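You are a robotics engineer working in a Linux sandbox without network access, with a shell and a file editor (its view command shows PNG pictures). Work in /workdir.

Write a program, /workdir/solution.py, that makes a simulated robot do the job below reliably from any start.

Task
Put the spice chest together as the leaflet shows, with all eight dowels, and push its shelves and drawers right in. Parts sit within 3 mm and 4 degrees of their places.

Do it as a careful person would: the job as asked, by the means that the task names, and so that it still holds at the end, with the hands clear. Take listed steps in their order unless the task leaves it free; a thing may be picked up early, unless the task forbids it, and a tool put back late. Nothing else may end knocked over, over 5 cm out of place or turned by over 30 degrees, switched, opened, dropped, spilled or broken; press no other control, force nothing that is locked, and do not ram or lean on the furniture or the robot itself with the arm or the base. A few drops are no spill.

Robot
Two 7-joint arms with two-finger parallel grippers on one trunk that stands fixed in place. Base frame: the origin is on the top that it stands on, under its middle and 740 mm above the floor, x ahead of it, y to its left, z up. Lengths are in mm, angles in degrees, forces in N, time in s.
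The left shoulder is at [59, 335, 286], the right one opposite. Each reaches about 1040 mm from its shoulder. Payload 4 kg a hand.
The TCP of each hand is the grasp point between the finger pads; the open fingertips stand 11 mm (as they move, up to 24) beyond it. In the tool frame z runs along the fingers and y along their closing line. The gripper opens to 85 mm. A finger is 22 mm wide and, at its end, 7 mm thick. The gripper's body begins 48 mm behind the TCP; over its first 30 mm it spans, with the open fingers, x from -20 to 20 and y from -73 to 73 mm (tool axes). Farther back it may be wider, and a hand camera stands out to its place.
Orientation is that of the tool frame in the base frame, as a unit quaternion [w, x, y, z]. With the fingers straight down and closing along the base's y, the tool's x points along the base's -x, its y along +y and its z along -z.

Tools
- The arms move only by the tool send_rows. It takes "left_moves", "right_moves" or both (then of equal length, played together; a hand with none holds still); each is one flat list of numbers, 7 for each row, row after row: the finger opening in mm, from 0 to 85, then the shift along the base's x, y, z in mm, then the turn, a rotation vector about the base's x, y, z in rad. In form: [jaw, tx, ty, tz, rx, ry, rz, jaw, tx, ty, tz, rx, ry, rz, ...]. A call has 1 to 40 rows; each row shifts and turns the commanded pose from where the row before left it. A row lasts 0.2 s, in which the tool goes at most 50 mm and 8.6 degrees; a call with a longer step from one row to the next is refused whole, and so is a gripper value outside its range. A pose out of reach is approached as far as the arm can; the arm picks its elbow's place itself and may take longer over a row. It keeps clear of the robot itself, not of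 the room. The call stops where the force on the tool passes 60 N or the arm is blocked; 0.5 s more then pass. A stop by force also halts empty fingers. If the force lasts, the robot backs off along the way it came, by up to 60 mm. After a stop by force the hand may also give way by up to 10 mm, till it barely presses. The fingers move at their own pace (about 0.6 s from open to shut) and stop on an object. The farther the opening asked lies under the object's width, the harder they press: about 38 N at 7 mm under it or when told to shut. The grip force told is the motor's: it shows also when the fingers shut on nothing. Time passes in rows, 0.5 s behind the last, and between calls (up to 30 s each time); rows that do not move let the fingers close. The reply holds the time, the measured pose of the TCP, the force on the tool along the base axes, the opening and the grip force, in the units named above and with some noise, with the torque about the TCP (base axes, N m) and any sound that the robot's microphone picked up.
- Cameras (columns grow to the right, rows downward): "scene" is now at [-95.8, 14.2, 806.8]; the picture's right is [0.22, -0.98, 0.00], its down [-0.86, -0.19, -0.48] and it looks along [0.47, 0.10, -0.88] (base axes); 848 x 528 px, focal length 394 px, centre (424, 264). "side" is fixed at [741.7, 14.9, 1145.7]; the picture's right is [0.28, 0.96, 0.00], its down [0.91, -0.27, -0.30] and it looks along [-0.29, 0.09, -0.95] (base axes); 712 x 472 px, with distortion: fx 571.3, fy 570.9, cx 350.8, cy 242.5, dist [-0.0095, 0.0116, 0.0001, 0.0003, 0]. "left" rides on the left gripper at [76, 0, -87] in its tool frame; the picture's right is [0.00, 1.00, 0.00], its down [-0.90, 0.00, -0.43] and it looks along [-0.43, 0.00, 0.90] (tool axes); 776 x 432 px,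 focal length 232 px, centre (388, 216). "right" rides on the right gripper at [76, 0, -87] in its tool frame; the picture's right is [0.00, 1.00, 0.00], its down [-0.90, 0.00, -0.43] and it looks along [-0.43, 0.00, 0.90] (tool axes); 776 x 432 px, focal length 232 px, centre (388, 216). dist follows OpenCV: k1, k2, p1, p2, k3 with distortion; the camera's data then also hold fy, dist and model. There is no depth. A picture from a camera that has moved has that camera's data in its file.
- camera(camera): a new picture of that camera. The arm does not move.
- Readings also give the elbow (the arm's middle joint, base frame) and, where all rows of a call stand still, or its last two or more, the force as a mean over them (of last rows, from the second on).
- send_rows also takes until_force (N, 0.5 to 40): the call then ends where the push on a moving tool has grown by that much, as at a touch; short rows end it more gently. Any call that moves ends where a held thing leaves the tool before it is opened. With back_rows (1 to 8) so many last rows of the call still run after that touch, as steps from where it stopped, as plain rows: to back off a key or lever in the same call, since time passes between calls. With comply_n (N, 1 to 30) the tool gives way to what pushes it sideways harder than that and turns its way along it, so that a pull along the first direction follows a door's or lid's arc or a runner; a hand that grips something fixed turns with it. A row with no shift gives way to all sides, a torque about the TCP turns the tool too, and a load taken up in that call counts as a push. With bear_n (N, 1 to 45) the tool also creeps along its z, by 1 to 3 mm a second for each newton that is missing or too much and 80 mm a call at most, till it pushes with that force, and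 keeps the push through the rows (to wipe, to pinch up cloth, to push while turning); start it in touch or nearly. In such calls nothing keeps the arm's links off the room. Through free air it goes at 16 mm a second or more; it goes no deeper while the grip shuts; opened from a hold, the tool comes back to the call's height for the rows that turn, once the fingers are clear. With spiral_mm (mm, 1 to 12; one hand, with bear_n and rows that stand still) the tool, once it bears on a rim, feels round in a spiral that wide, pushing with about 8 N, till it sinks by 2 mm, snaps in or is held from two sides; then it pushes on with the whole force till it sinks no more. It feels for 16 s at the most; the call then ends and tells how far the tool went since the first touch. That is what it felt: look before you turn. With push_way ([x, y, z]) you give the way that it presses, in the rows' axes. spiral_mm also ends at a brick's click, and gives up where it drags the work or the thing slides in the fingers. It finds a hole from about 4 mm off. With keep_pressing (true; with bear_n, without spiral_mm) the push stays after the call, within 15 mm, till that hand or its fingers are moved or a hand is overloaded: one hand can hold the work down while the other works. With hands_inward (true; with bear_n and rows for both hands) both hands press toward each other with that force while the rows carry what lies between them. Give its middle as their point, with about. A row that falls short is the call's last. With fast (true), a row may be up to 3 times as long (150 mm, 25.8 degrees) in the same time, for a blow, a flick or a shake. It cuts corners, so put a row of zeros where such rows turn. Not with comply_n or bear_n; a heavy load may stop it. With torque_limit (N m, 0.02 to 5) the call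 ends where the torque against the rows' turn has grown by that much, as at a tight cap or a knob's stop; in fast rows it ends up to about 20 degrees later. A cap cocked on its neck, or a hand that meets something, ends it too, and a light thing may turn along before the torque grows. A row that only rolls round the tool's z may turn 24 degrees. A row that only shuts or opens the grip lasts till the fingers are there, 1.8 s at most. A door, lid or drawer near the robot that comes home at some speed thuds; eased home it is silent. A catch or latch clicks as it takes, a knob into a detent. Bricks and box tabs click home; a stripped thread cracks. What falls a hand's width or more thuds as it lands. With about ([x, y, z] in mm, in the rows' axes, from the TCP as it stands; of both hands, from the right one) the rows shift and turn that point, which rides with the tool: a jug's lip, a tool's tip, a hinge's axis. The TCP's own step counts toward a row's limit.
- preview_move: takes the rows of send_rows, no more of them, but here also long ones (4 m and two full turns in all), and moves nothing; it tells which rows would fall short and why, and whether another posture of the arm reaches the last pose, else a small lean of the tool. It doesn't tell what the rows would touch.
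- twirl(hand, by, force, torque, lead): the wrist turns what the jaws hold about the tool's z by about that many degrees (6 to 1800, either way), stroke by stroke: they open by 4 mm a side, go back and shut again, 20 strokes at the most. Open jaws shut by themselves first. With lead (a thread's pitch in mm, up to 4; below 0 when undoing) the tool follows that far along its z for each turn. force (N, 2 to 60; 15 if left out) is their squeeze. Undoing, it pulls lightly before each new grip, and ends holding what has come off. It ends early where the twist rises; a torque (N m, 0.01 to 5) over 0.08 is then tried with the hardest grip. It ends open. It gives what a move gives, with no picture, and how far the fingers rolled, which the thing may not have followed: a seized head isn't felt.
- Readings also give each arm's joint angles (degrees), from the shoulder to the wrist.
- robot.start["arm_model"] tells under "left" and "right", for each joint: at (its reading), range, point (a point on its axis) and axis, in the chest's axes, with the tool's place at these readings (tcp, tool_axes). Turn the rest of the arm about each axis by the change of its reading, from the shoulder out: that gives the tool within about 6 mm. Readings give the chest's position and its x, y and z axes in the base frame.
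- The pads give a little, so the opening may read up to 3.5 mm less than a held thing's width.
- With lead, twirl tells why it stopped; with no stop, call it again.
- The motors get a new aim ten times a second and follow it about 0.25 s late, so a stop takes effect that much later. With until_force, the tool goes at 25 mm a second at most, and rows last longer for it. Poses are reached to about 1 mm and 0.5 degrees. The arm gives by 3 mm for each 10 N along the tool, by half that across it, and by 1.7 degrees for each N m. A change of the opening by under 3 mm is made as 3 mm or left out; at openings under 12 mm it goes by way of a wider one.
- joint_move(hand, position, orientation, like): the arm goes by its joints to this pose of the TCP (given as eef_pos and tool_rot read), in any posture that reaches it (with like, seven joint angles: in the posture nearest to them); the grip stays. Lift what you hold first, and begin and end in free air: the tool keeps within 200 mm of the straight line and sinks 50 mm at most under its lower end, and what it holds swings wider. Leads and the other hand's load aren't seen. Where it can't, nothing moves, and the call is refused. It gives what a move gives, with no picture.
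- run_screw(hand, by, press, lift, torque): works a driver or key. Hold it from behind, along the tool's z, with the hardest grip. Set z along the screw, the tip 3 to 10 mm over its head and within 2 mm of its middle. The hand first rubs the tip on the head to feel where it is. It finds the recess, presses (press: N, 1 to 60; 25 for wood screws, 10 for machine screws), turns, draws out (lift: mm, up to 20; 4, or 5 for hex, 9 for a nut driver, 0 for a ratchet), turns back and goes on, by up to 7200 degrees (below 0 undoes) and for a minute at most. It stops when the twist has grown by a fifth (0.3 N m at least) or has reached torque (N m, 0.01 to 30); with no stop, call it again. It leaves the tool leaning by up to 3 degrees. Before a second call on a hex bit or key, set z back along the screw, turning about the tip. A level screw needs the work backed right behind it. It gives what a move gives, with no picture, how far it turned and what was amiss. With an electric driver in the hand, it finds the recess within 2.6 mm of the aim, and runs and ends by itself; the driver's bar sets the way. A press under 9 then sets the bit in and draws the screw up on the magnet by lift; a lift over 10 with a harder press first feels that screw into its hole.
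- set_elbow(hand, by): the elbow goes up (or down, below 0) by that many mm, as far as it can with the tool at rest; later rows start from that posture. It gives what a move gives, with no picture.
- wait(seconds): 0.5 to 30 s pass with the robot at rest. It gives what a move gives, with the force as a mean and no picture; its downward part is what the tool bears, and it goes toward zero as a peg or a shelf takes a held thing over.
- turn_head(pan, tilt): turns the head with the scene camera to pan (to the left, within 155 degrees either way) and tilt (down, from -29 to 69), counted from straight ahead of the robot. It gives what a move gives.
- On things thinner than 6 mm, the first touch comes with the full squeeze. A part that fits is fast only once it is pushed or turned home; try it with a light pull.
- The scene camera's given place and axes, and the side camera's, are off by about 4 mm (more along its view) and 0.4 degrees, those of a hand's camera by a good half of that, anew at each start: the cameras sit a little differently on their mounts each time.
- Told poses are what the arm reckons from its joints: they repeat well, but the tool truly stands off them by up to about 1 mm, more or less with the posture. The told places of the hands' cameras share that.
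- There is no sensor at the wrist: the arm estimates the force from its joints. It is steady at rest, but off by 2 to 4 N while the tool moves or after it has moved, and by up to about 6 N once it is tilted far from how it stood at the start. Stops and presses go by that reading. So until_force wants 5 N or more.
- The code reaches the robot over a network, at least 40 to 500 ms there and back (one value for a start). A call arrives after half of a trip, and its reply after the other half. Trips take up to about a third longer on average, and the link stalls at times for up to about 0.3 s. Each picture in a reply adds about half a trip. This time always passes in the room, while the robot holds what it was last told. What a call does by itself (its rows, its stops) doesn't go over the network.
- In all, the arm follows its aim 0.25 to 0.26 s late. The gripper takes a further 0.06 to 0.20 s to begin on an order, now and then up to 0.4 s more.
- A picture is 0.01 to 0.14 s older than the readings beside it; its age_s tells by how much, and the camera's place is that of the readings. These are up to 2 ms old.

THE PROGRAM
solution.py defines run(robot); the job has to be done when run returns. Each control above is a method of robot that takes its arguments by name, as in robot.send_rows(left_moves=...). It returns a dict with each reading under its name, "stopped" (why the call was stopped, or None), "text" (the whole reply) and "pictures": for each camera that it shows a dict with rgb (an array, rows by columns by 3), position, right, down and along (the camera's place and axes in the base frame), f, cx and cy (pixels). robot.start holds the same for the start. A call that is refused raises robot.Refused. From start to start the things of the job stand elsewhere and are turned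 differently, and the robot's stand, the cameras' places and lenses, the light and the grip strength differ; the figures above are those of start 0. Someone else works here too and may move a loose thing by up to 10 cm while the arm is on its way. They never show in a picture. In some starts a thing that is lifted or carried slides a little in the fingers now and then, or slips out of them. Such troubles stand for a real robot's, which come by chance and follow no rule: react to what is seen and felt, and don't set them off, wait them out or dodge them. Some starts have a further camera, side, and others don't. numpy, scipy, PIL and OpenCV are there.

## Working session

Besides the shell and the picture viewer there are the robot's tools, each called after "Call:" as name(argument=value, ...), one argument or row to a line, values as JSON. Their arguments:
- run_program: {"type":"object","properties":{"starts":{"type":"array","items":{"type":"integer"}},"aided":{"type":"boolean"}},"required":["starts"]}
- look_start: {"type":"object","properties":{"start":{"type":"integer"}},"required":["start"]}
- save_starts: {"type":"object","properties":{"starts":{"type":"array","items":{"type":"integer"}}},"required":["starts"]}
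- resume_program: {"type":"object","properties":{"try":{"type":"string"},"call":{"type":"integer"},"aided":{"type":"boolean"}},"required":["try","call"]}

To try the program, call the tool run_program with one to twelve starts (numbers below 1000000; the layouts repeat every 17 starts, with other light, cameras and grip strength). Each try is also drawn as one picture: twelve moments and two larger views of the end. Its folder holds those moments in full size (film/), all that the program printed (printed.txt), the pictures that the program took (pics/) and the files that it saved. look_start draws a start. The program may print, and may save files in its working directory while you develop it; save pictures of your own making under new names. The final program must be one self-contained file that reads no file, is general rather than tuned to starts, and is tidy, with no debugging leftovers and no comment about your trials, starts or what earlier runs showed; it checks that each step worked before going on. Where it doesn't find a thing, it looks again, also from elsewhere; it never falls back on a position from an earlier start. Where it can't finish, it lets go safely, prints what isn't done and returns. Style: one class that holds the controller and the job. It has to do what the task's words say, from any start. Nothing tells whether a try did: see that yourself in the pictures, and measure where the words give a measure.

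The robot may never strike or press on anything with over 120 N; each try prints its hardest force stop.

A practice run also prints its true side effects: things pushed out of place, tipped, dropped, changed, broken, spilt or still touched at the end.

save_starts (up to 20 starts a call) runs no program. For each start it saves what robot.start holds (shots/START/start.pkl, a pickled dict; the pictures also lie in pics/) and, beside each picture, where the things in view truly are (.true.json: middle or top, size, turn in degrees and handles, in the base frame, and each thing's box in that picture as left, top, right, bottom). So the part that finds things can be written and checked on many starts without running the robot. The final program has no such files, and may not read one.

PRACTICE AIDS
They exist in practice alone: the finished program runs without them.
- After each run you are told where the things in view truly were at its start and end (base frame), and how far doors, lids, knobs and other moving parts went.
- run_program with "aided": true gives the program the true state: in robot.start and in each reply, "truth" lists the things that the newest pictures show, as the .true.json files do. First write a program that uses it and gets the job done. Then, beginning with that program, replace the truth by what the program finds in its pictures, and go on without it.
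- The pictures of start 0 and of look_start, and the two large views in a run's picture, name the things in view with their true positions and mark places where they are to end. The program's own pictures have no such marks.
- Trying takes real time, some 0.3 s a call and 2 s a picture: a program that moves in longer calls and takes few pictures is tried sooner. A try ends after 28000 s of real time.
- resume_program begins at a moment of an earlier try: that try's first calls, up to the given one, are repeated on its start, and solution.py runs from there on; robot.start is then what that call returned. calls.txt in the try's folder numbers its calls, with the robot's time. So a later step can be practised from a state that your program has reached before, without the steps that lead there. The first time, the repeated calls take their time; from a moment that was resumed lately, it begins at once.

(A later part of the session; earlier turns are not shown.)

```bash
cd /workdir && cat src/45_site.py; cat dev/monte.py dev/dry.py
```

```text
    # ------------------------------------------------------------------ room on the table

    def footprints(self, names, above=0):
        """The corners of these things' boxes, where they stand higher than that, and of the arms' feet."""
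        feet = [arm['shoulder'] + lattice((-48, 48), (-48, 48), (0,)) for arm in self.arms.values()]
        return [each for each in self.corners(names) if each[:, 2].max() > above] + feet

    @staticmethod
    def chart(footprints):
        """A function that tells how far points lie outside these footprints, seen from above."""
        def cells(points):
            return np.clip(((points[..., :2] + (600, 1200)) / 2).round().astype(np.int32), 0, (999, 1199))

        image = np.zeros((1000, 1200), np.uint8)
        for points in footprints:
            cv2.fillConvexPoly(image, cv2.convexHull(cells(points)[:, ::-1].copy()), 1)
        distance = 2 * (cv2.distanceTransform(1 - image, cv2.DIST_L2, 5) - cv2.distanceTransform(image, cv2.DIST_L2, 5))
        return lambda points: distance[tuple(np.moveaxis(cells(points), -1, 0))]

    @staticmethod
    def rim(x0, x1, y0, y1):
        xs, ys = (np.linspace(low, high, int((high - low) / 12) + 2) for low, high in ((x0, x1), (y0, y1)))
        return np.r_[lattice(xs, (y0, y1), (0,)), lattice((x0, x1), ys, (0,))]

    @staticmethod
    def spread(poses, points):
        return points @ poses[:, :3, :3].transpose(0, 2, 1) + poses[:, None, :3, 3]

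    def slides(self):
        """Poses that the plinth can be slid to on the table, what that costs, and the pose before each."""
        others = [name for name in self.where if name not in self.riders('plinth')]
        free, tall = self.chart(self.footprints(others)), self.chart(self.footprints(others, 70))
        offsets = np.arange(-300, 301, 10)
        shape = (48, len(offsets), len(offsets))
        poses = np.repeat([self.where['plinth'] @ turn('z', 7.5 * k) for k in range(48)], len(offsets) ** 2, 0)
        poses[:, :2, 3] += np.tile(lattice(offsets, offsets), (48, 1))
        origin = len(offsets) ** 2 // 2
        near = np.flatnonzero((self.chart([self.table])(poses[:, :3, 3]) < -40) & (free(poses[:, :3, 3]) > 60)
                              | (np.arange(len(poses)) == origin))
        rim = self.spread(poses[near], self.rim(*BOXES['plinth'][0][:4]))
        room, weight = free(rim).min(1), np.full(len(poses), np.inf)
        weight[near] = (1 + np.maximum(20 - room, 0) / 5 + np.maximum(4 - room, 0) * 10
                        + np.maximum(45 - tall(rim).min(1), 0) / 12)
        weight[near[(room < -4) & (near != origin)]] = np.inf
        index, links = np.arange(len(poses)).reshape(shape), []
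        for step in lattice((-1, 0, 1), (-1, 0, 1), (-1, 0, 1)).astype(int)[14:]:
            ends = np.array([index, np.roll(index, step, (0, 1, 2))]).reshape(2, -1)
            ends = ends[:, np.isfinite(weight[ends]).all(0)]
            ends = ends[:, np.abs(poses[ends[0], :2, 3] - poses[ends[1], :2, 3]).max(1) < 15]
            links.append(np.r_[ends, [weight[ends].mean(0) * np.linalg.norm(step)]])
        first, second, length = np.concatenate(links, 1)
        graph = sparse.coo_matrix((length, (first.astype(int), second.astype(int))), (len(poses),) * 2)
        return poses, *sparse.csgraph.dijkstra(graph, False, origin, return_predecessors=True)

    def site_cost(self, chest):
        """How hard it would be to put the shelves and the drawers into a chest that stands there."""
        now = self.where
        self.where = {name: pose for name, pose in now.items() if name not in self.riders('plinth')}
        self.where.update({name: chest @ PLACES[name] for name in ('side left', 'side right', 'back')}, plinth=chest)
        cost = 0
        for name in ('shelf 0', 'shelf 1'):
            if np.isfinite(cost):
                cost += self.choose(name, self.path(name))[0] / 2
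                self.where[name] = chest @ PLACES[name]
        if np.isfinite(cost):
            cost += self.choose_push('shelf 0', 66)[0] / 3
            self.where = {name: pose for name, pose in self.where.items() if self.kind(name) != 'dowel'}
            self.where['top'] = chest @ PLACES['top']
            for name in DRAWERS[::2]:
                places = [self.placings(hand, name, self.path(name), HANDLING['drawer']['grips']).min()
                          for hand in HANDS]
                cost += (min(places) + min(max(places), 15) / 2 + self.choose_push(name, 66)[0]) / 3
        self.where = now
        return cost

    def find_site(self):
        """The cost of the best site, where shelves and drawers can go in from the front, and the way there."""
        poses, effort, before = self.slides()
        gone = [*self.riders('plinth'), 'side left', 'side right', 'back']
        stay = [name for name in self.where if name not in gone]
        free, high = (self.chart(self.footprints(stay, height)) for height in (0, 24))
        lasting = self.chart(self.footprints([name for name in stay if self.kind(name) != 'dowel'], 24))
        sites = np.flatnonzero(np.isfinite(effort))
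        sites = sites[self.chart([self.table])(self.spread(poses[sites], HOLES['plinth'])).max(1) < -8]
        room = np.minimum(free(self.spread(poses[sites], self.rim(-86, 86, -65, 65))).min(1),
                          lasting(self.spread(poses[sites], self.rim(-76, 76, -205, -65))).min(1))
        sites, room = sites[room > 5], room[room > 5]
        outlay = effort[sites] / 25 + np.maximum(25 - room, 0) / 6
        grips, promise = HANDLING['shelf']['grips'], []
        for hand in HANDS:
            shoulder = self.arms[hand]['shoulder']
            reach = self.reach(hand, poses[sites])
            picks = np.max([self.picks(hand, name, grips, self.where[name], gone)[0] for name in ('shelf 0', 'shelf 1')], 0)
            for grip, pick in zip(grips, picks):
                lane = np.array([carry(pose @ grip, lattice((0,), (0,), np.linspace(-WRIST, -90, 6)))
                                 for pose in self.path('shelf 0', shift())])
                gap = high(self.spread(poses[sites], lane.reshape(-1, 3))).min(1)
                span = np.linalg.norm(self.spread(poses[sites], lane[:, 0]) - shoulder, axis=2)
                cost = (outlay + pick + np.maximum(55 - gap, 0) / 4 + np.maximum(span.max(1) - 640, 0) / 25
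                        + np.maximum(np.abs(reach - 460) - 90, 0) / 25)
                cost[(gap < 25) | (span.min(1) < 300) | (span.max(1) > 715) | (reach > 640) | (reach < 280)] = np.inf
                promise.append(cost)
        promise, options = np.min(promise, 0), []
        while np.isfinite(promise).any() and len(options) < 80 and sum(np.isfinite(cost) for cost, _ in options) < 10:
            k = promise.argmin()
            options.append((outlay[k] + self.site_cost(poses[sites[k]]), sites[k]))
            apart = np.linalg.norm(poses[sites] - poses[sites[k]], axis=1)
            promise += 4 * (np.hypot(apart[:, 3], 120 * apart[:, 0]) < 45)
            promise[np.hypot(apart[:, 3], 120 * apart[:, 0]) < 20] = np.inf
        cost, site = min(options, default=(np.inf, None))
        self.say('sites', np.round([cost for cost, _ in options]))
        way = [site] if np.isfinite(cost) else []
        while way and before[way[0]] >= 0:
            way.insert(0, before[way[0]])
        return cost, list(poses[way])

    def drag(self, way):
        """Slides the plinth by a pair of its dowels along as much of a way as one grip allows."""
        steps = np.array([change(first, second) for first, second in itertools.pairwise(way)])
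        steps = np.array([np.convolve(column, (0.25, 0.5, 0.25)) for column in steps.T]).T
        way = list(itertools.accumulate(steps, changed, initial=way[0]))
        grips, options = HANDLING['plinth']['grips'], []
        for hand, share in itertools.product(HANDS, (1, 0.65, 0.35)):
            part = way[:max(round(share * len(way)), 2)]
            cost, postures = self.rate(hand, [self.approach(way[0] @ grip) + [pose @ grip for pose in part]
                                              for grip in grips], 85, self.riders('plinth'))
            options.append((cost.min() + 30 * (1 - share), hand, grips[cost.argmin()], postures[cost.argmin()], part))
        cost, hand, grip, posture, part = min(options, key=lambda option: option[0])
        self.say('drag', hand, 'cost %.1f' % cost, len(part), len(way), change(way[0], way[-1]))
        if not np.isfinite(cost):
            raise Unfinished('neither hand can slide the plinth')
        self.travel(hand, posture)
        self.track(hand)
        if self.apart(way[0], self.where['plinth']) > 12:
            raise Unfinished('the plinth has been moved')
        _, before, grasp = self.approach(self.where['plinth'] @ grip)
        self.glide(hand, before, grasp, jaw=85, step=20)
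        if abs(self.grip(hand, 0) - HANDLING['plinth']['width']) < 3:
            self.held[hand] = 'plinth', grip
            self.go(hand, *[pose @ grip for pose in part[1:]], step=6, pause=1)
            self.say('   dragged', change(self.aim[hand], self.tool(hand)), self.force(hand), self.state[hand + '_opening'])
        self.held[hand] = None
        self.grip(hand, 85)
        self.glide(hand, self.aim[hand] @ shift(z=-40), self.approach(self.aim[hand])[0])
        self.track(hand)

    def position(self):
        """Slides the plinth to where the shelves and the drawers can go in."""
        cost, way = self.find_site()
        if cost > 24 and self.clear_away(lambda: self.find_site()[0], cost):
            cost, way = self.find_site()
        if not way:
            raise Unfinished('there is no room to slide the shelves in')
        for _ in range(4):
            gaps = [self.apart(pose, self.where['plinth']) for pose in way]
            if gaps[-1] < 7:
                return
            self.drag([self.where['plinth'], *way[min(np.argmin(gaps) + 1, len(way) - 1):]])
        raise Unfinished('the plinth does not slide to a free place')

    def placings(self, hand, name, path, grips):
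        """For each grip on a part, the cost of taking it along a path."""
        routes = [[pose @ alike @ grip for pose in path] for grip in grips for alike in HANDLING[self.kind(name)]['alike']]
        cost = self.rate(hand, routes, self.width(name, grips[0]) + 10, [name], self.rest(hand))[0]
        return cost.reshape(len(grips), -1).min(1)

    def spots(self, name, taken=()):
        """Poses for a part on free spots of the table, and how cramped each is."""
        free = self.chart([*self.footprints([each for each in self.where if each != name]), *taken])
        stance, wanted = (LYING, 80) if self.kind(name) == 'dowel' else (shift(), 35)
        spots = np.array([shift(x, y) @ turn('z', yaw) @ stance for x, y, yaw in
                          lattice(range(100, 800, 25), range(-700, 701, 25), range(0, 360, 30))])
        points = self.spread(spots, self.load(name, shift())[:, :3])
        room = free(points).min(1)
        keep = (room > 8) & (self.chart([self.table])(points).max(1) < 10)
        return spots[keep], np.maximum(wanted - room[keep], 0) / 5

    def reach(self, hand, poses):
        return np.linalg.norm(poses[:, :2, 3] - self.arms[hand]['shoulder'][:2], axis=1)

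    @staticmethod
    def varied(poses, promise, count, apart):
        """The numbers of so many promising poses, by preference so far from one another."""
        for _ in range(min(count, len(poses))):
            yield (k := promise.argmin())
            gaps = np.linalg.norm(poses - poses[k], axis=1)
            promise = promise + 10 * (np.hypot(gaps[:, 3], 80 * gaps[:, :3].max(1)) < apart)

    def fetch(self, name, path, grips):
        """Moves a part to a spot from which a hand can take it along a path; tells whether it found one."""
        spots, cramp = self.spots(name, [carry(self.where['plinth'], lattice((-110, 110), (-230, 0), (0,)))])
        interim, options, plans = grips + HANDLING[self.kind(name)].get('interim', []), [], []
        remote = np.maximum(np.maximum(*(self.reach(hand, spots) for hand in HANDS)) - 600, 0) / 40
        for hand in HANDS:
            places = self.placings(hand, name, path, grips)
            usable = np.argsort(places)[:min(np.isfinite(places).sum(), 4)]
            promise = cramp + remote + np.maximum(np.abs(self.reach(hand, spots) - 450) - 100, 0) / 20
            for k in self.varied(spots, promise, 25 if len(usable) else 0, 60):
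                picks = self.picks(hand, name, [grips[each] for each in usable], spots[k])[0]
                options.append(((picks + places[usable]).min() + cramp[k], k))
        for cost, k in sorted(options):
            if np.isfinite(cost) and sum(np.isfinite(plan[0]) for plan in plans) < 4:
                plans.append((cost + self.choose(name, [shift(z=50) @ spots[k], spots[k]], interim)[0], k))
        cost, k = min(plans, default=(np.inf, None))
        self.say('fetch', name, '%.1f' % cost)
        if np.isfinite(cost):
            self.set_aside(name, spots[k], interim)
        return np.isfinite(cost)

    def clear_away(self, hardship, now, spared=None):
        """Moves a loose part near the chest aside if that lessens a hardship; tells whether it did."""
        def supposing(name, pose):
            kept, self.where[name] = self.where[name], pose
            cost = hardship()
            self.where[name] = kept
            return cost

        loose = [name for name in ('top', *DRAWERS) if name != spared and self.group[name] == name
                 and np.linalg.norm((self.where[name] - self.where['plinth'])[:3, 3]) < 420]
        for least, name in sorted((supposing(name, shift(x=2000)), name) for name in loose):
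            spots, cramp = self.spots(name)
            grips = HANDLING[self.kind(name)]['grips'] + HANDLING[self.kind(name)].get('interim', [])
            near = np.linalg.norm((spots - self.where['plinth'])[:, :2, 3], axis=1)
            promise = (cramp + np.maximum(330 - near, 0) / 25
                       + np.min([np.maximum(np.abs(self.reach(hand, spots) - 430) - 130, 0) for hand in HANDS], 0) / 20)
            for k in self.varied(spots, promise, 6 if least < now - 5 else 0, 150):
                if (self.choose(name, [shift(z=50) @ spots[k], spots[k]], grips)[0] < 25
                        and supposing(name, spots[k]) < min(least + 5, now - 4)):
                    self.say('clear', name, now, least)
                    self.set_aside(name, spots[k], grips)
                    return True
        return False

    def set_aside(self, name, spot, grips):
        """Moves a part to a spot on the table."""
        path = [shift(z=50) @ spot, spot]
        self.say('aside', name, spot[:2, 3], heading(spot))
        hand = self.take(name, path, grips)
        self.bring(hand, path)
        if self.kind(name) != 'dowel':
            self.check_grip(hand, [self.snap(hand)])
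        self.glide(hand, shift(z=12) @ spot @ self.held[hand][1], step=15)
        self.go(hand, shift(z=-0.5) @ spot @ self.held[hand][1], step=6, until_force=10)
        self.release(hand, name)
        self.where[name] = spot
"""planning-only runs on jittered layouts: monte.py first last  (seed; layout = seed%17; seeds<17 are unjittered)"""
import os; os.environ['OMP_NUM_THREADS']=os.environ['OPENBLAS_NUM_THREADS']='1'
import sys; sys.path.insert(0,'/workdir/dev')
from dry import *
from multiprocessing import Pool
import traceback,re
cv2.setNumThreads(1)
LAY=[51,18,53,54,21,39,57,58,42,60,61,62,63,64,65,66,67]
def jiggle(s,g,r,dist,yaw,exact=False):
    for _ in range(200):
        others=s.chart(s.footprints([n for n in s.where if s.group.get(n)!=g])); old=s.where[g]; a=r.uniform(0,7); d=dist*(r.uniform(.5,1) if exact else r.uniform()**.5)
        new=shift(d*np.cos(a),d*np.sin(a))@old@turn('z',r.uniform(-yaw,yaw)); b=np.reshape(BOXES[s.kind(g)],(-1,3,2)); P=carry(new,s.rim(b[:,0].min(),b[:,0].max(),b[:,1].min(),b[:,1].max()))
        if others(P).min()>(4 if exact else 10) and s.chart([s.table])(P).max()<15: s.put(g,new); return
def setup(seed):
    s=dry(LAY[seed%17]); r=np.random.default_rng(seed); s.when=-1
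    if seed>=17:
        for g,(d,y) in {'plinth':(30,180),'top':(30,180),**{k:(30,180) for k in DRAWERS},'block':(25,20),'siderack':(25,20),'shelfrack':(25,20)}.items(): jiggle(s,g,r,d,y)
        s.table=np.concatenate(s.footprints([n for n in s.where if n not in FIXED])); s.when=r.integers(3,19)
    s.r=r; return s
def one(seed):
    s=setup(seed); t=time.time(); im=None; ok='ok'
    try:
        for k,(name,step,*args) in enumerate(s.steps()):
            if k==s.when:
                g=s.r.choice([n for n in DRAWERS if s.group[n]==n]); jiggle(s,str(g),s.r,100,10,True); s.say('SHOVE',g)
            if k>2:
                for left in (2,1,0):
                    try: step(*args); break
                    except Unfinished as e:
                        s.say('!!',e)
                        if not left: raise
            if name=='the top': im=plan_view(s,title=str(seed))
    except Exception as e:
        ok='FAIL '+name
        if not isinstance(e,Unfinished): s.say('!!',traceback.format_exc()[-500:])
    out=[]
    for l in s.L:
        l=l.split(' ',1)[1].strip()
        if l.startswith('sites'): v=np.array(l[7:-1].split(),float); out.append('S%.0f'%v.min(initial=np.inf))
        elif l.startswith('take') and 'dowel' not in l: w=l.split(); c=float(w[-2]); out+=[' '.join(w[1:-4]).replace('drawer ','')+w[-4][0].upper()+'%.0f'%c]*(c>14)
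        elif l.startswith(('!!','SHOVE','clear')): out.append(l[:400])
        elif l.startswith('fetch'): out.append('f'+l.split()[-2][0]+l.split()[-1])
        elif l.startswith('tight') and float(l.split()[-1])<7: out.append('tight%.0f'%float(l.split()[-1]))
    return '%d %s %.0fs w%d: '%(seed,ok,time.time()-t,sum('watch' in l and float(l.split()[3])<40 for l in s.L))+' | '.join(out), ok, im if im is not None and ok=='ok' else plan_view(s,title=str(seed))
if __name__=='__main__':
    seeds=range(int(sys.argv[1]),int(sys.argv[2])) if len(sys.argv)==3 and ',' not in sys.argv[1] else [int(a) for a in sys.argv[1].split(',') if a]
    ims=[]
    with Pool(2) as p:
        for o,ok,im in p.imap(one,seeds):
            print(o,flush=True)
            if ok!='ok': ims.append(im)
    if ims: mont(ims,'/tmp/m.png',3,520)
"""Kinematic dry run: no physics, no pictures."""
import sys; sys.path.insert(0,'/workdir/dev')
from off import *
import inspect
class Refused(Exception): pass
class Dry(SpiceChest):
    def __init__(s,start):
        super().__init__(types.SimpleNamespace(start=dict(start),Refused=Refused)); s.log=[]; s.L=[]; s.clock=0; s.low=99
    def say(s,*a): s.L.append('%d '%s.clock+' '.join(map(str,a)))
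    def rep(s,*a): pass
    show=rep; mark=rep; sort_out=rep
    def setq(s,h,q):
        T=s.chain(h,q[None])[0][0]; x,y,z,w=Rotation.from_matrix(T[:3,:3]).as_quat()
        s.state.update({h+'_joint angles':q,h+'_eef_pos':T[:3,3],h+'_tool_rot':[w,x,y,z],h+'_opening':s.jaw[h]})
    def call(s,control,**k):
        if control=='joint_move':
            s.clock+=.8+np.abs(np.array(k['like'])-s.joints(k['hand'])).max()/20; s.setq(k['hand'],np.array(k['like']))
        else:
            for h in HANDS:
                T=s.tool(h); s.clock+=.4
                for r in np.reshape(k.get(h+'_moves',[]),(-1,7)):
                    T=changed(T,np.r_[r[1:4],np.degrees(r[4:])]); q,m=s.follow(h,s.joints(h)[None],T[None]); s.setq(h,q[0]); s.clock+=.2
                    if m[0]>1 or s.margin(h,q[0])<0: s.say('!!REACH',h,m[0].round(1),q[0].round(),inspect.stack()[2].function,inspect.stack()[3].function); break
        for hand, held in s.held.items():
            if held: s.put(held[0], s.tool(hand) @ inverse(held[1]))
        return True
    n=0
    def snap(s,h): return {}
    def sight(s,*a,**k): return 1
    refine=sight; check_grip=sight; calibrate=sight; register=sight; review=sight
    def grip(s,h,jaw):
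        super().grip(h,jaw); f=inspect.stack()[1].frame.f_locals
        if jaw==0: s.state[h+'_opening']=f['width'] if 'handling' in f else 70 if 'grips' in f else 0
        return s.state[h+'_opening']
    def settle(s,h,goal,*a):
        r=super().settle(h,goal,*a); f=inspect.stack()[1].frame.f_locals; return r
    def press(s,h,start,d,touch,depth,limit,trim=None):
        depth=depth-(6 if limit>30 else 4 if limit==19 else 0)
        s.go(h,shift(*d*depth)@start); return depth
def dry(n):
    d=pickle.load(open(f'/workdir/dev/lay/lay_start{n}.pkl','rb')); s=Dry(d['start']); s.where=d['where']; s.group=d['group']
    for h in HANDS: s.setq(h,s.rest(h)); s.aim[h]=s.tool(h)
    s.table=np.concatenate(s.footprints([n for n in s.where if n not in FIXED])); return s
```

```bash
cd /workdir && cat src/20_see.py; cat dev/ed.py; ls runs | tail -30
```

```text
    # ------------------------------------------------------------------ seeing

    @staticmethod
    def kind(name):
        return name.split()[0]

    @staticmethod
    def outline(kind):
        """Points on the edges of a kind of thing: place, direction, both faces' normals, weight, round or not."""
        samples = []

        def ring(centre, radius, count, weight, wall):
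            for angle in np.linspace(0, 2 * np.pi, count, endpoint=False):
                out = np.array([np.cos(angle), np.sin(angle), 0])
                samples.append([*(centre + radius * out), -out[1], out[0], 0, 0, 0, 1,
                                *(out if wall else (0, 0, 1)), weight, wall])

        if kind == 'dowel':
            ring(np.array([0, 0, 34.4]), 3.8, 16, 1, True)
            samples += [[x, y, 35 - z, a, b, c, 0, 0, -1, *rest] for x, y, z, a, b, c, _, _, _, *rest in samples]
            for angle, z in lattice(np.arange(0, 360, 20), (5, 10, 14, 18, 22, 26, 30)):
                faces = [turn('z', angle + half)[:3, 0] for half in (-10, 10)]
                samples.append([*carry(turn('z', angle), (4, 0, z)), 0, 0, 1, *faces[0], *faces[1], 1, True])
            return np.array(samples, float)
        boxes = np.reshape(BOXES[kind], (-1, 3, 2))[:4]
        for number, box in enumerate(boxes):
            crest = kind == 'top' and number == 1
            for axis, first, second in itertools.product(range(3), (0, 1), (0, 1)):
                i, j = (axis + 1) % 3, (axis + 2) % 3
                length = box[axis, 1] - box[axis, 0]
                count = int(np.clip(length / 5, 4, 24))
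                for share in (np.arange(count) + 0.5) / count * 0.92 + 0.04:
                    point = np.empty(3)
                    point[[axis, i, j]] = box[axis, 0] + share * length, box[i, first], box[j, second]
                    if crest:
                        point[2] = 18 + (point[2] - 18) * (1 - 14 / 36 * (point[0] / 70) ** 2)
                    normals = np.eye(3)[[i, j]] * [[2 * first - 1], [2 * second - 1]]
                    probes = point + 0.8 * np.array([normals[0] - normals[1], normals[1] - normals[0]])
                    buried = ((probes[:, None] > boxes[..., 0]) & (probes[:, None] < boxes[..., 1])).all(2)
                    if kind == 'shelf' and axis != 2:
                        samples += [[*point - BEVEL * other, *np.eye(3)[axis], *face, *unit(face + other), 1, True]
                                    for face, other in (normals, normals[::-1])]
                    elif not np.delete(buried, number, 1).any():
                        samples.append([*point, *np.eye(3)[axis], *normals.ravel(), 1, False])
        for hole in HOLES.get(kind, ()):
            ring(hole - (0, 0, 0.7), 4.3 if kind == 'block' else 3.9, 12, 2, False)
        return np.array(samples, float)

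    def solids(self, names, poses=None):
        """The boxes of these things, each as the pose of its middle and its half sizes."""
        found = []
        for name in names:
            for box in np.reshape(BOXES[self.kind(name)], (-1, 3, 2)):
                pose = (poses or self.where)[name] @ shift(*box.mean(1))
                found.append((pose, np.diff(box)[:, 0] / 2))
        return found

    def corners(self, names):
        return [carry(pose, lattice((-1, 1), (-1, 1), (-1, 1)) * half) for pose, half in self.solids(names)]

    def view(self, source, picture):
        """A picture with its camera's pose and a mask of what the robot does not hide."""
        camera = shift(*picture['position'])
        camera[:3, :3] = Rotation.from_matrix(
            np.transpose([picture[key] for key in ('right', 'down', 'along')])).as_matrix()
        rgb = picture['rgb'].astype(np.float32)
        height, width = rgb.shape[:2]
        rows, columns = np.mgrid[2:height:4, 2:width:4]
        rays = unit(np.dstack([columns - picture['cx'], rows - picture['cy'], np.full(rows.shape, picture['f'])]))
        balls = np.concatenate([self.body(each) for each in HANDS])
        centres = carry(inverse(camera), balls[:, :3])
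        distance = np.linalg.norm(centres, axis=1)
        apart = distance > balls[:, 3] + 30
        limit = np.sqrt(distance[apart] ** 2 - (balls[apart, 3] + 1.5) ** 2)
        hidden = (rays @ centres[apart].T > limit).any(2)
        clear = cv2.resize((~hidden).astype(np.uint8), (width, height), interpolation=cv2.INTER_NEAREST)
        clear = cv2.erode(clear, np.ones((7, 7), np.uint8), borderType=cv2.BORDER_CONSTANT, borderValue=0)
        tones = np.log(rgb + 10) @ np.float32([[1 / 3, 1, -0.5], [1 / 3, 0, 1], [1 / 3, -1, -0.5]])
        plain = tones[:height // 2:4, ::4].reshape(-1, 3)
        plain = plain[(plain[:, 0] > 4) & (np.abs(plain[:, 2]) < 0.12)]
        grey = np.median(plain[plain[:, 1] <= np.percentile(plain[:, 1], 15)], 0) if len(plain) else (4.7, 0, 0)
        return dict(source=source, camera=camera, f=picture['f'], centre=np.array([picture['cx'], picture['cy']]),
                    rgb=cv2.GaussianBlur(rgb, (0, 0), 0.5), tones=cv2.GaussianBlur(tones, (0, 0), 0.8),
                    grey=grey, clear=clear)

    def snap(self, source):
        return self.view(source, self.robot.camera(camera=source)['pictures'][source])

    def eye(self, view, mount=None):
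        return view['camera'] @ nudge(self.mount[view['source']] if mount is None else mount)

    def project(self, view, points, mount=None):
        seen = carry(inverse(self.eye(view, mount)), points)
        return view['centre'] + view['f'] * seen[..., :2] / np.maximum(seen[..., 2:], 1)

    @staticmethod
    def sample(image, pixels, method=cv2.INTER_LINEAR):
        at = np.clip(pixels - 0.5, -9, 4000).astype(np.float32).reshape(len(pixels), -1, 2)
        values = cv2.remap(image, at[..., 0], at[..., 1], method)
        return values.reshape(pixels.shape[:-1] + image.shape[2:])

    def tone(self, view, points):
        """The brightness and the two hues that a picture shows at these points, against the table's."""
        return np.median(self.sample(view['tones'], self.project(view, points)), 0) - view['grey']

    def in_sight(self, view, points, solids):
        """Which points lie in the picture, with neither the robot nor a box before them."""
        seen = self.sample(view['clear'], self.project(view, points), cv2.INTER_NEAREST) > 0
        eye = self.eye(view)[:3, 3]
        for pose, half in solids:
            origin = carry(inverse(pose), eye)
            rays = (points - eye) @ pose[:3, :3]
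            rays = np.where(np.abs(rays) < 1e-6, 1e-6, rays)
            ends = (np.array([0.4 - half, half - 0.4])[:, None] - origin) / rays
            enter, leave = ends.min(0).max(1), ends.max(0).min(1)
            seen &= ~((enter < leave) & (enter > 0) & (enter < 1 - 2 / np.linalg.norm(rays, axis=1)))
        return seen

    def edges(self, view, samples, solids, span):
        """Finds the picture's edge beside each visible sample, within span pixels."""
        points, eye = samples[:, :3], self.eye(view)[:3, 3]
        sight = unit(eye - points)
        facing = np.sort([(samples[:, 6:9] * sight).sum(1), (samples[:, 9:12] * sight).sum(1)], 0)
        usable = np.where(samples[:, 13] > 0, (facing[0] < 0) & (facing[1] > 0),
                          (facing[1] > 0.08) & ((facing[0] < 0) | (facing[0] > 0.08)))
        index = np.flatnonzero(usable)
        if len(index):
            index = index[self.in_sight(view, points[index], solids)]
        if not len(index):
            return None
        pixels = self.project(view, points[index])
        across = unit(self.project(view, points[index] + samples[index, 3:6] * 0.1) - pixels)[:, ::-1] * (1, -1)
        steps = np.arange(-span - 1, span + 1.01, 0.25)
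        profile = self.sample(view['rgb'], pixels[:, None] + across[:, None] * steps[:, None], cv2.INTER_CUBIC)
        slope = profile[:, 6:] - profile[:, :-6]
        strength, steps = np.linalg.norm(slope, axis=2), steps[3:-3]
        peaks = (strength[:, 1:-1] >= strength[:, :-2]) & (strength[:, 1:-1] > strength[:, 2:])
        best = 1 + (np.sqrt(strength[:, 1:-1]) * peaks * np.exp(-0.7 * (steps[1:-1] / span) ** 2)).argmax(1)
        row = np.arange(len(best))
        before, peak, after = (strength[row, best + k] for k in (-1, 0, 1))
        offset = steps[best] + 0.125 * np.clip((before - after) / np.minimum(before - 2 * peak + after, -1e-6), -1, 1)
        contrast = peak / (profile[row, best + 3].mean(1) + 40) * peaks[row, best - 1]
        return dict(index=index, pixels=pixels + across * offset[:, None], across=across,
                    sign=np.sign(slope[row, best].sum(1)), trust=np.clip((contrast - 0.05) / 0.15, 0, 1))

    @staticmethod
    def moved(samples, pose):
        axes = (samples[:, 3:12].reshape(-1, 3) @ pose[:3, :3].T).reshape(-1, 9)
        return np.c_[carry(pose, samples[:, :3]), axes, samples[:, 12:]]

    def model(self, members):
        """The edge samples of things with these poses, without the holes that dowels fill."""
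        local = np.concatenate([self.moved(self.outlines[self.kind(name)], place) for name, place in members.items()])
        for name, place in members.items():
            if self.kind(name) == 'dowel':
                apart = np.linalg.norm(local[:, :3] - carry(place, (0, 0, 19)), axis=1)
                local = local[(local[:, 12] < 2) | (apart > 12)]
        return local

    def trace(self, members, local, pose, views, span):
        """For each picture that shows some of these things' edges, what it shows beside them."""
        solids = self.solids([name for name in self.where if name not in members])
        solids += self.solids([name for name in members if self.kind(name) != 'dowel'],
                              {name: pose @ place for name, place in members.items()})
        return [(view, seen) for view in views if (seen := self.edges(view, self.moved(local, pose), solids, span))]

    def guesses(self, members, pose, views, steps, count=3):
        """Of the poses that these steps lead to, a few whose edges lie near edges in the pictures."""
        local = self.model(members)
        poses = np.tile(np.eye(4), (len(steps), 1, 1))
        poses[:, :3, :3], poses[:, :3, 3] = Rotation.from_rotvec(steps[:, 3:], degrees=True).as_matrix(), steps[:, :3]
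        score, found = np.zeros(len(steps)), []
        for view, seen in self.trace(members, local, pose, views, 2):
            points = self.spread(pose @ poses, local[seen['index'], :3])
            scale = view['f'] / np.linalg.norm(points[0] - self.eye(view)[:3, 3], axis=1, keepdims=True)
            pixels, aside = self.project(view, points), seen['across'] * np.maximum(1.5 * scale, 1)
            first, second = (self.sample(view['rgb'], pixels + way * aside) for way in (1, -1))
            contrast = np.linalg.norm(first - second, axis=2) / ((first + second).mean(2) / 2 + 40)
            score += np.clip(contrast / 0.3, 0, 1).sum(1)
        score *= 1 - 0.003 * np.linalg.norm(steps, axis=1)
        for _ in range(count):
            found.append(pose @ poses[score.argmax()])
            score[np.abs(steps - steps[score.argmax()]).max(1) < 4] = -1
        return found

    def match(self, members, pose, views, leeway, steps, enough=SURE):
        """Like fit; where that bears out too little, it also starts from the poses that the steps lead to."""
        best = first = self.fit(members, pose, views, leeway)
        if 0 < first[2] and first[1] < enough:
            for guess in self.guesses(members, pose, views, steps):
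                other = self.fit(members, guess, views, leeway, (4, 3, 2))
                if other[1] > max(best[1], first[1] + 0.08) and other[2] > 0.6 * first[2]:
                    best = other
        return best

    def fit(self, members, pose, views, leeway=(9, 9, 0, 0, 0, 5), spans=(6, 3, 2), mount=None):
        """Lays things that move as one onto the pictures' edges.

        members gives their poses in a common frame and pose the guess for that frame, which may be off by
        leeway along and about its own axes. With mount, the camera's seat is fitted too, within that leeway.
        Returns the pose, the share of its edges that the pictures bear out, and how many were in sight.
        """
        local, source = self.model(members), views[0]['source']
        seat = self.mount[source].copy()
        prior = np.r_[leeway, np.zeros(6) if mount is None else mount, 0.3]
        free, values = np.flatnonzero(prior), np.zeros(13)

        def misses(values):
            points = carry(pose @ nudge(values), local[:, :3])
            seats = None if mount is None else seat + values[6:12]
            return np.concatenate([
                ((self.project(view, points[seen['index']], seats) - seen['pixels']) * seen['across']).sum(1)
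                - values[12] * seen['sign'] for view, seen in found])

        for span in spans:
            found = self.trace(members, local, pose @ nudge(values), views, span)
            if not found:
                return pose, 0.0, 0
            weight = np.concatenate([local[seen['index'], 12] for _, seen in found])
            trust = np.concatenate([seen['trust'] for _, seen in found])
            miss = misses(values)
            slopes = np.transpose([(misses(values + 0.02 * np.eye(13)[k]) - miss) / 0.02 for k in free])
            step = np.zeros(len(free))
            for scale in np.geomspace(span / 2, span / 6, 5):
                heed = weight * trust / (1 + ((miss + slopes @ step) / scale) ** 2) ** 2 / (span / 3) ** 2
                normal = slopes.T @ (slopes * heed[:, None]) + np.diag(prior[free] ** -2.0)
                step = -np.linalg.solve(normal, slopes.T @ (heed * miss) + values[free] / prior[free] ** 2)
            values[free] += step
            if mount is not None:
                self.mount[source] = seat + values[6:12]
        agree = np.minimum(2 * trust, 1) * (np.abs(miss + slopes @ step) < 0.9)
        return pose @ nudge(values), float(agree @ weight / weight.sum()), len(weight)
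def sub(f,a,b,c=1):
    t=open(f).read(); assert a in t,(f,a); open(f,'w').write(t.replace(a,b,c))
def between(f,a,b,new):
    t=open(f).read(); i=t.index(a); j=t.index(b,i) if b else len(t); open(f,'w').write(t[:i]+new+t[j:])
020_start42
021_start35
022_start35
023_start35
024_start51
024_start53
024_start54
024_start57
024_start58
024_start62
025_start62
026_start62
027_start60
027_start61
027_start63
027_start64
027_start65
027_start66
027_start67
028_start57
028_start62
028_start63
028_start64
028_start66
028_start67
029_start62
030_start62
031_start62
032_start62
032_start67
```

```bash
cd /workdir && for d in runs/028_* runs/027_*; do echo "== $d"; grep -E "refine (shelf|drawer)|out seen|^[0-9@]+ push " $d/log.txt | awk '/push /{p=1} p' | sed -E 's/\[.*//' | tr -s ' ' | tr '\n' ';' | sed -E 's/[0-9]+@[0-9]+ //g; s/refine //g; s/drawer //g' | cut -c1-900; echo; done
```

```text
== runs/028_start57
push shelf 0 right cost 1.3 ;shelf 0 0.98 123 ;shelf 0 0.92 76 ;out seen -0.4 felt -0.8;shelf 1 0.99 71 ;shelf 1 0.97 71 ;push shelf 1 right cost 1.2 ;shelf 1 0.96 127 ;shelf 1 0.89 84 ;out seen -0.1 felt -1.8;yellow 0.84 204 ;yellow 0.67 180 ;push yellow right cost 3.0 ;yellow 0.50 188 ;yellow 0.94 63 ;out seen 1.6 felt -1.2;green 0.77 158 ;green 0.88 159 ;push green right cost 1.6 ;green 0.51 185 ;green 1.00 33 ;out seen 0.7 felt -1.6;red 0.69 150 ;red 0.95 135 ;red 0.74 132 ;red 0.77 207 ;red 0.88 180 ;push red right cost 3.1 ;red 0.75 211 ;red 1.00 61 ;out seen -0.5 felt -1.2;

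== runs/028_start62
push shelf 0 right cost 1.6 ;shelf 0 1.00 111 ;shelf 0 0.98 52 ;out seen -0.1 felt -3.0;shelf 1 1.00 46 ;shelf 1 0.93 56 ;push shelf 1 right cost 0.8 ;shelf 1 0.86 122 ;shelf 1 0.44 69 ;out seen -0.0 felt -2.1;yellow 0.77 205 ;yellow 0.84 178 ;

== runs/028_start63
push shelf 0 right cost 1.4 ;shelf 0 0.94 137 ;shelf 0 0.98 57 ;out seen -0.1 felt -1.4;shelf 1 1.00 84 ;shelf 1 0.96 39 ;push shelf 1 right cost 2.1 ;shelf 1 0.93 128 ;shelf 1 0.97 62 ;out seen -0.7 felt -2.4;yellow 0.91 204 ;yellow 0.88 178 ;push yellow right cost 3.0 ;yellow 0.66 160 ;yellow 1.00 30 ;out seen -0.9 felt -1.4;green 0.81 182 ;green 0.84 165 ;push green right cost 1.9 ;green 0.61 236 ;green 0.97 34 ;out seen 0.3 felt -0.6;red 0.84 191 ;red 0.92 178 ;push red right cost 3.4 ;red 0.71 141 ;red 0.95 41 ;out seen 4.9 felt -0.5;

== runs/028_start64
push shelf 0 right cost 1.1 ;shelf 0 0.89 118 ;shelf 0 0.90 58 ;out seen 0.2 felt -2.4;shelf 1 1.00 86 ;shelf 1 1.00 72 ;push shelf 1 right cost 1.2 ;shelf 1 0.92 127 ;shelf 1 0.91 76 ;out seen 0.5 felt -2.3;yellow 0.79 137 ;yellow 0.84 191 ;yellow 0.89 182 ;yellow 0.87 161 ;push yellow right cost 2.1 ;yellow 0.58 187 ;yellow 0.96 55 ;out seen -0.7 felt -2.4;green 0.78 201 ;green 0.74 209 ;green 0.82 163 ;green 0.84 161 ;push green right cost 2.1 ;green 0.68 203 ;green 1.00 35 ;out seen 0.9 felt -1.8;red 0.86 162 ;red 0.85 151 ;red 0.77 210 ;red 0.87 179 ;push red right cost 2.5 ;red 0.81 200 ;red 0.96 50 ;out seen -0.9 felt -1.4;

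== runs/028_start66
push shelf 0 right cost 1.1 ;shelf 0 0.94 111 ;shelf 0 0.96 53 ;out seen -0.1 felt -1.9;shelf 1 1.00 88 ;shelf 1 1.00 92 ;push shelf 1 right cost 1.1 ;shelf 1 0.98 124 ;shelf 1 0.93 62 ;out seen -0.2 felt -2.3;yellow 0.83 166 ;yellow 0.85 168 ;push yellow right cost 1.9 ;yellow 0.60 169 ;yellow 0.87 45 ;out seen 3.6 felt -1.6;green 0.76 182 ;green 0.84 167 ;push green right cost 2.4 ;green 0.60 192 ;green 0.97 30 ;out seen 0.5 felt -1.9;red 0.84 193 ;red 0.85 178 ;push red right cost 2.5 ;red 0.85 184 ;red 0.95 19 ;out seen 0.1 felt -0.9;

== runs/028_start67
push shelf 0 right cost 1.2 ;shelf 0 0.93 118 ;shelf 0 0.96 78 ;out seen -0.3 felt -2.9;shelf 1 1.00 75 ;shelf 1 0.95 62 ;push shelf 1 right cost 1.2 ;shelf 1 0.91 127 ;shelf 1 0.98 88 ;out seen -0.6 felt -2.3;yellow 0.83 187 ;yellow 0.83 177 ;push yellow right cost 2.8 ;yellow 0.59 239 ;yellow 0.90 48 ;out seen 1.9 felt -2.1;red 0.90 160 ;red 0.85 151 ;red 0.78 210 ;red 0.78 180 ;push red right cost 3.0 ;red 0.75 237 ;red 0.93 100 ;out seen 1.2 felt -1.0;green 0.86 179 ;green 0.77 178 ;green 0.65 192 ;green 0.76 179 ;push green right cost 2.7 ;green 0.56 175 ;green 0.95 44 ;out seen -0.3 felt -2.1;

== runs/027_start60
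push shelf 0 right cost 0.9 ;shelf 0 1.00 103 ;shelf 0 0.96 49 ;out seen -0.0 felt -0.5;shelf 1 0.99 88 ;shelf 1 1.00 92 ;push shelf 1 right cost 0.9 ;shelf 1 1.00 102 ;shelf 1 0.94 53 ;out seen -0.1 felt -1.8;yellow 0.83 187 ;yellow 0.84 177 ;push yellow right cost 2.7 ;yellow 0.71 139 ;yellow 0.95 40 ;out seen -0.2 felt -1.3;green 0.87 190 ;green 0.79 180 ;push green right cost 2.5 ;green 0.78 132 ;green 1.00 19 ;out seen 1.3 felt -2.4;red 0.86 190 ;red 0.80 179 ;red 0.75 219 ;red 0.84 178 ;push red right cost 2.8 ;red 0.57 148 ;red 1.00 42 ;out seen -1.5 felt -1.4;

== runs/027_start61
push shelf 0 right cost 1.4 ;shelf 0 0.94 125 ;shelf 0 1.00 61 ;out seen -0.7 felt -1.8;shelf 1 1.00 84 ;shelf 1 0.89 60 ;push shelf 1 right cost 2.2 ;shelf 1 0.94 128 ;shelf 1 0.94 66 ;out seen 0.0 felt -2.3;green 0.78 185 ;green 0.76 176 ;push green right cost 2.9 ;green 0.47 188 ;green 0.88 48 ;out seen 1.6 felt -2.1;yellow 0.81 204 ;yellow 0.84 177 ;push yellow right cost 3.4 ;yellow 0.69 167 ;yellow 0.92 53 ;out seen 0.8 felt -2.8;red 0.74 174 ;red 0.93 145 ;red 0.80 208 ;red 0.82 178 ;push red right cost 3.4 ;red 0.75 171 ;red 0.93 56 ;out seen 3.1 felt 0.1;

== runs/027_start63
push shelf 0 left cost 3.7 ;push shelf 0 left cost 4.6 ;shelf 0 0.93 57 ;shelf 0 0.95 57 ;out seen -0.6 felt -2.8;shelf 1 1.00 78 ;shelf 1 0.93 92 ;

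== runs/027_start64

== runs/027_start65
push shelf 0 right cost 0.8 ;shelf 0 0.96 129 ;shelf 0 0.94 54 ;out seen -0.8 felt -1.6;shelf 1 1.00 26 ;shelf 1 1.00 20 ;push shelf 1 right cost 2.2 ;shelf 1 0.91 128 ;shelf 1 0.98 66 ;out seen -0.5 felt -1.5;yellow 0.79 200 ;yellow 0.82 178 ;push yellow right cost 2.9 ;yellow 0.56 178 ;yellow 0.97 35 ;out seen -0.3 felt -2.5;green 0.80 209 ;green 0.86 179 ;push green right cost 2.8 ;green 0.65 169 ;green 1.00 20 ;out seen -0.4 felt -1.8;red 0.81 160 ;red 0.77 149 ;red 0.76 207 ;red 0.90 178 ;push red right cost 3.1 ;red 0.74 139 ;red 0.87 23 ;out seen -0.2 felt -1.4;

== runs/027_start66
push shelf 0 right cost 1.0 ;shelf 0 0.98 114 ;shelf 0 0.98 51 ;out seen -0.2 felt -2.5;shelf 1 1.00 88 ;shelf 1 1.00 92 ;push shelf 1 right cost 1.3 ;shelf 1 0.96 132 ;shelf 1 0.87 63 ;out seen 0.3 felt -0.9;yellow 0.83 161 ;yellow 0.79 169 ;push yellow right cost 1.9 ;yellow 0.53 183 ;yellow 0.93 44 ;out seen -0.7 felt -1.0;green 0.77 182 ;green 0.82 169 ;push green right cost 2.4 ;green 0.54 172 ;green 0.94 32 ;out seen -1.2 felt -1.2;red 0.85 212 ;red 0.87 179 ;push red right cost 2.5 ;red 0.83 190 ;red 1.00 42 ;out seen -2.2 felt -1.0;

== runs/027_start67
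push shelf 0 right cost 1.2 ;shelf 0 0.94 111 ;shelf 0 0.96 70 ;out seen 0.2 felt -2.1;shelf 1 1.00 75 ;shelf 1 0.99 62 ;push shelf 1 right cost 1.2 ;shelf 1 0.91 129 ;shelf 1 0.96 83 ;out seen -0.0 felt -2.5;
```

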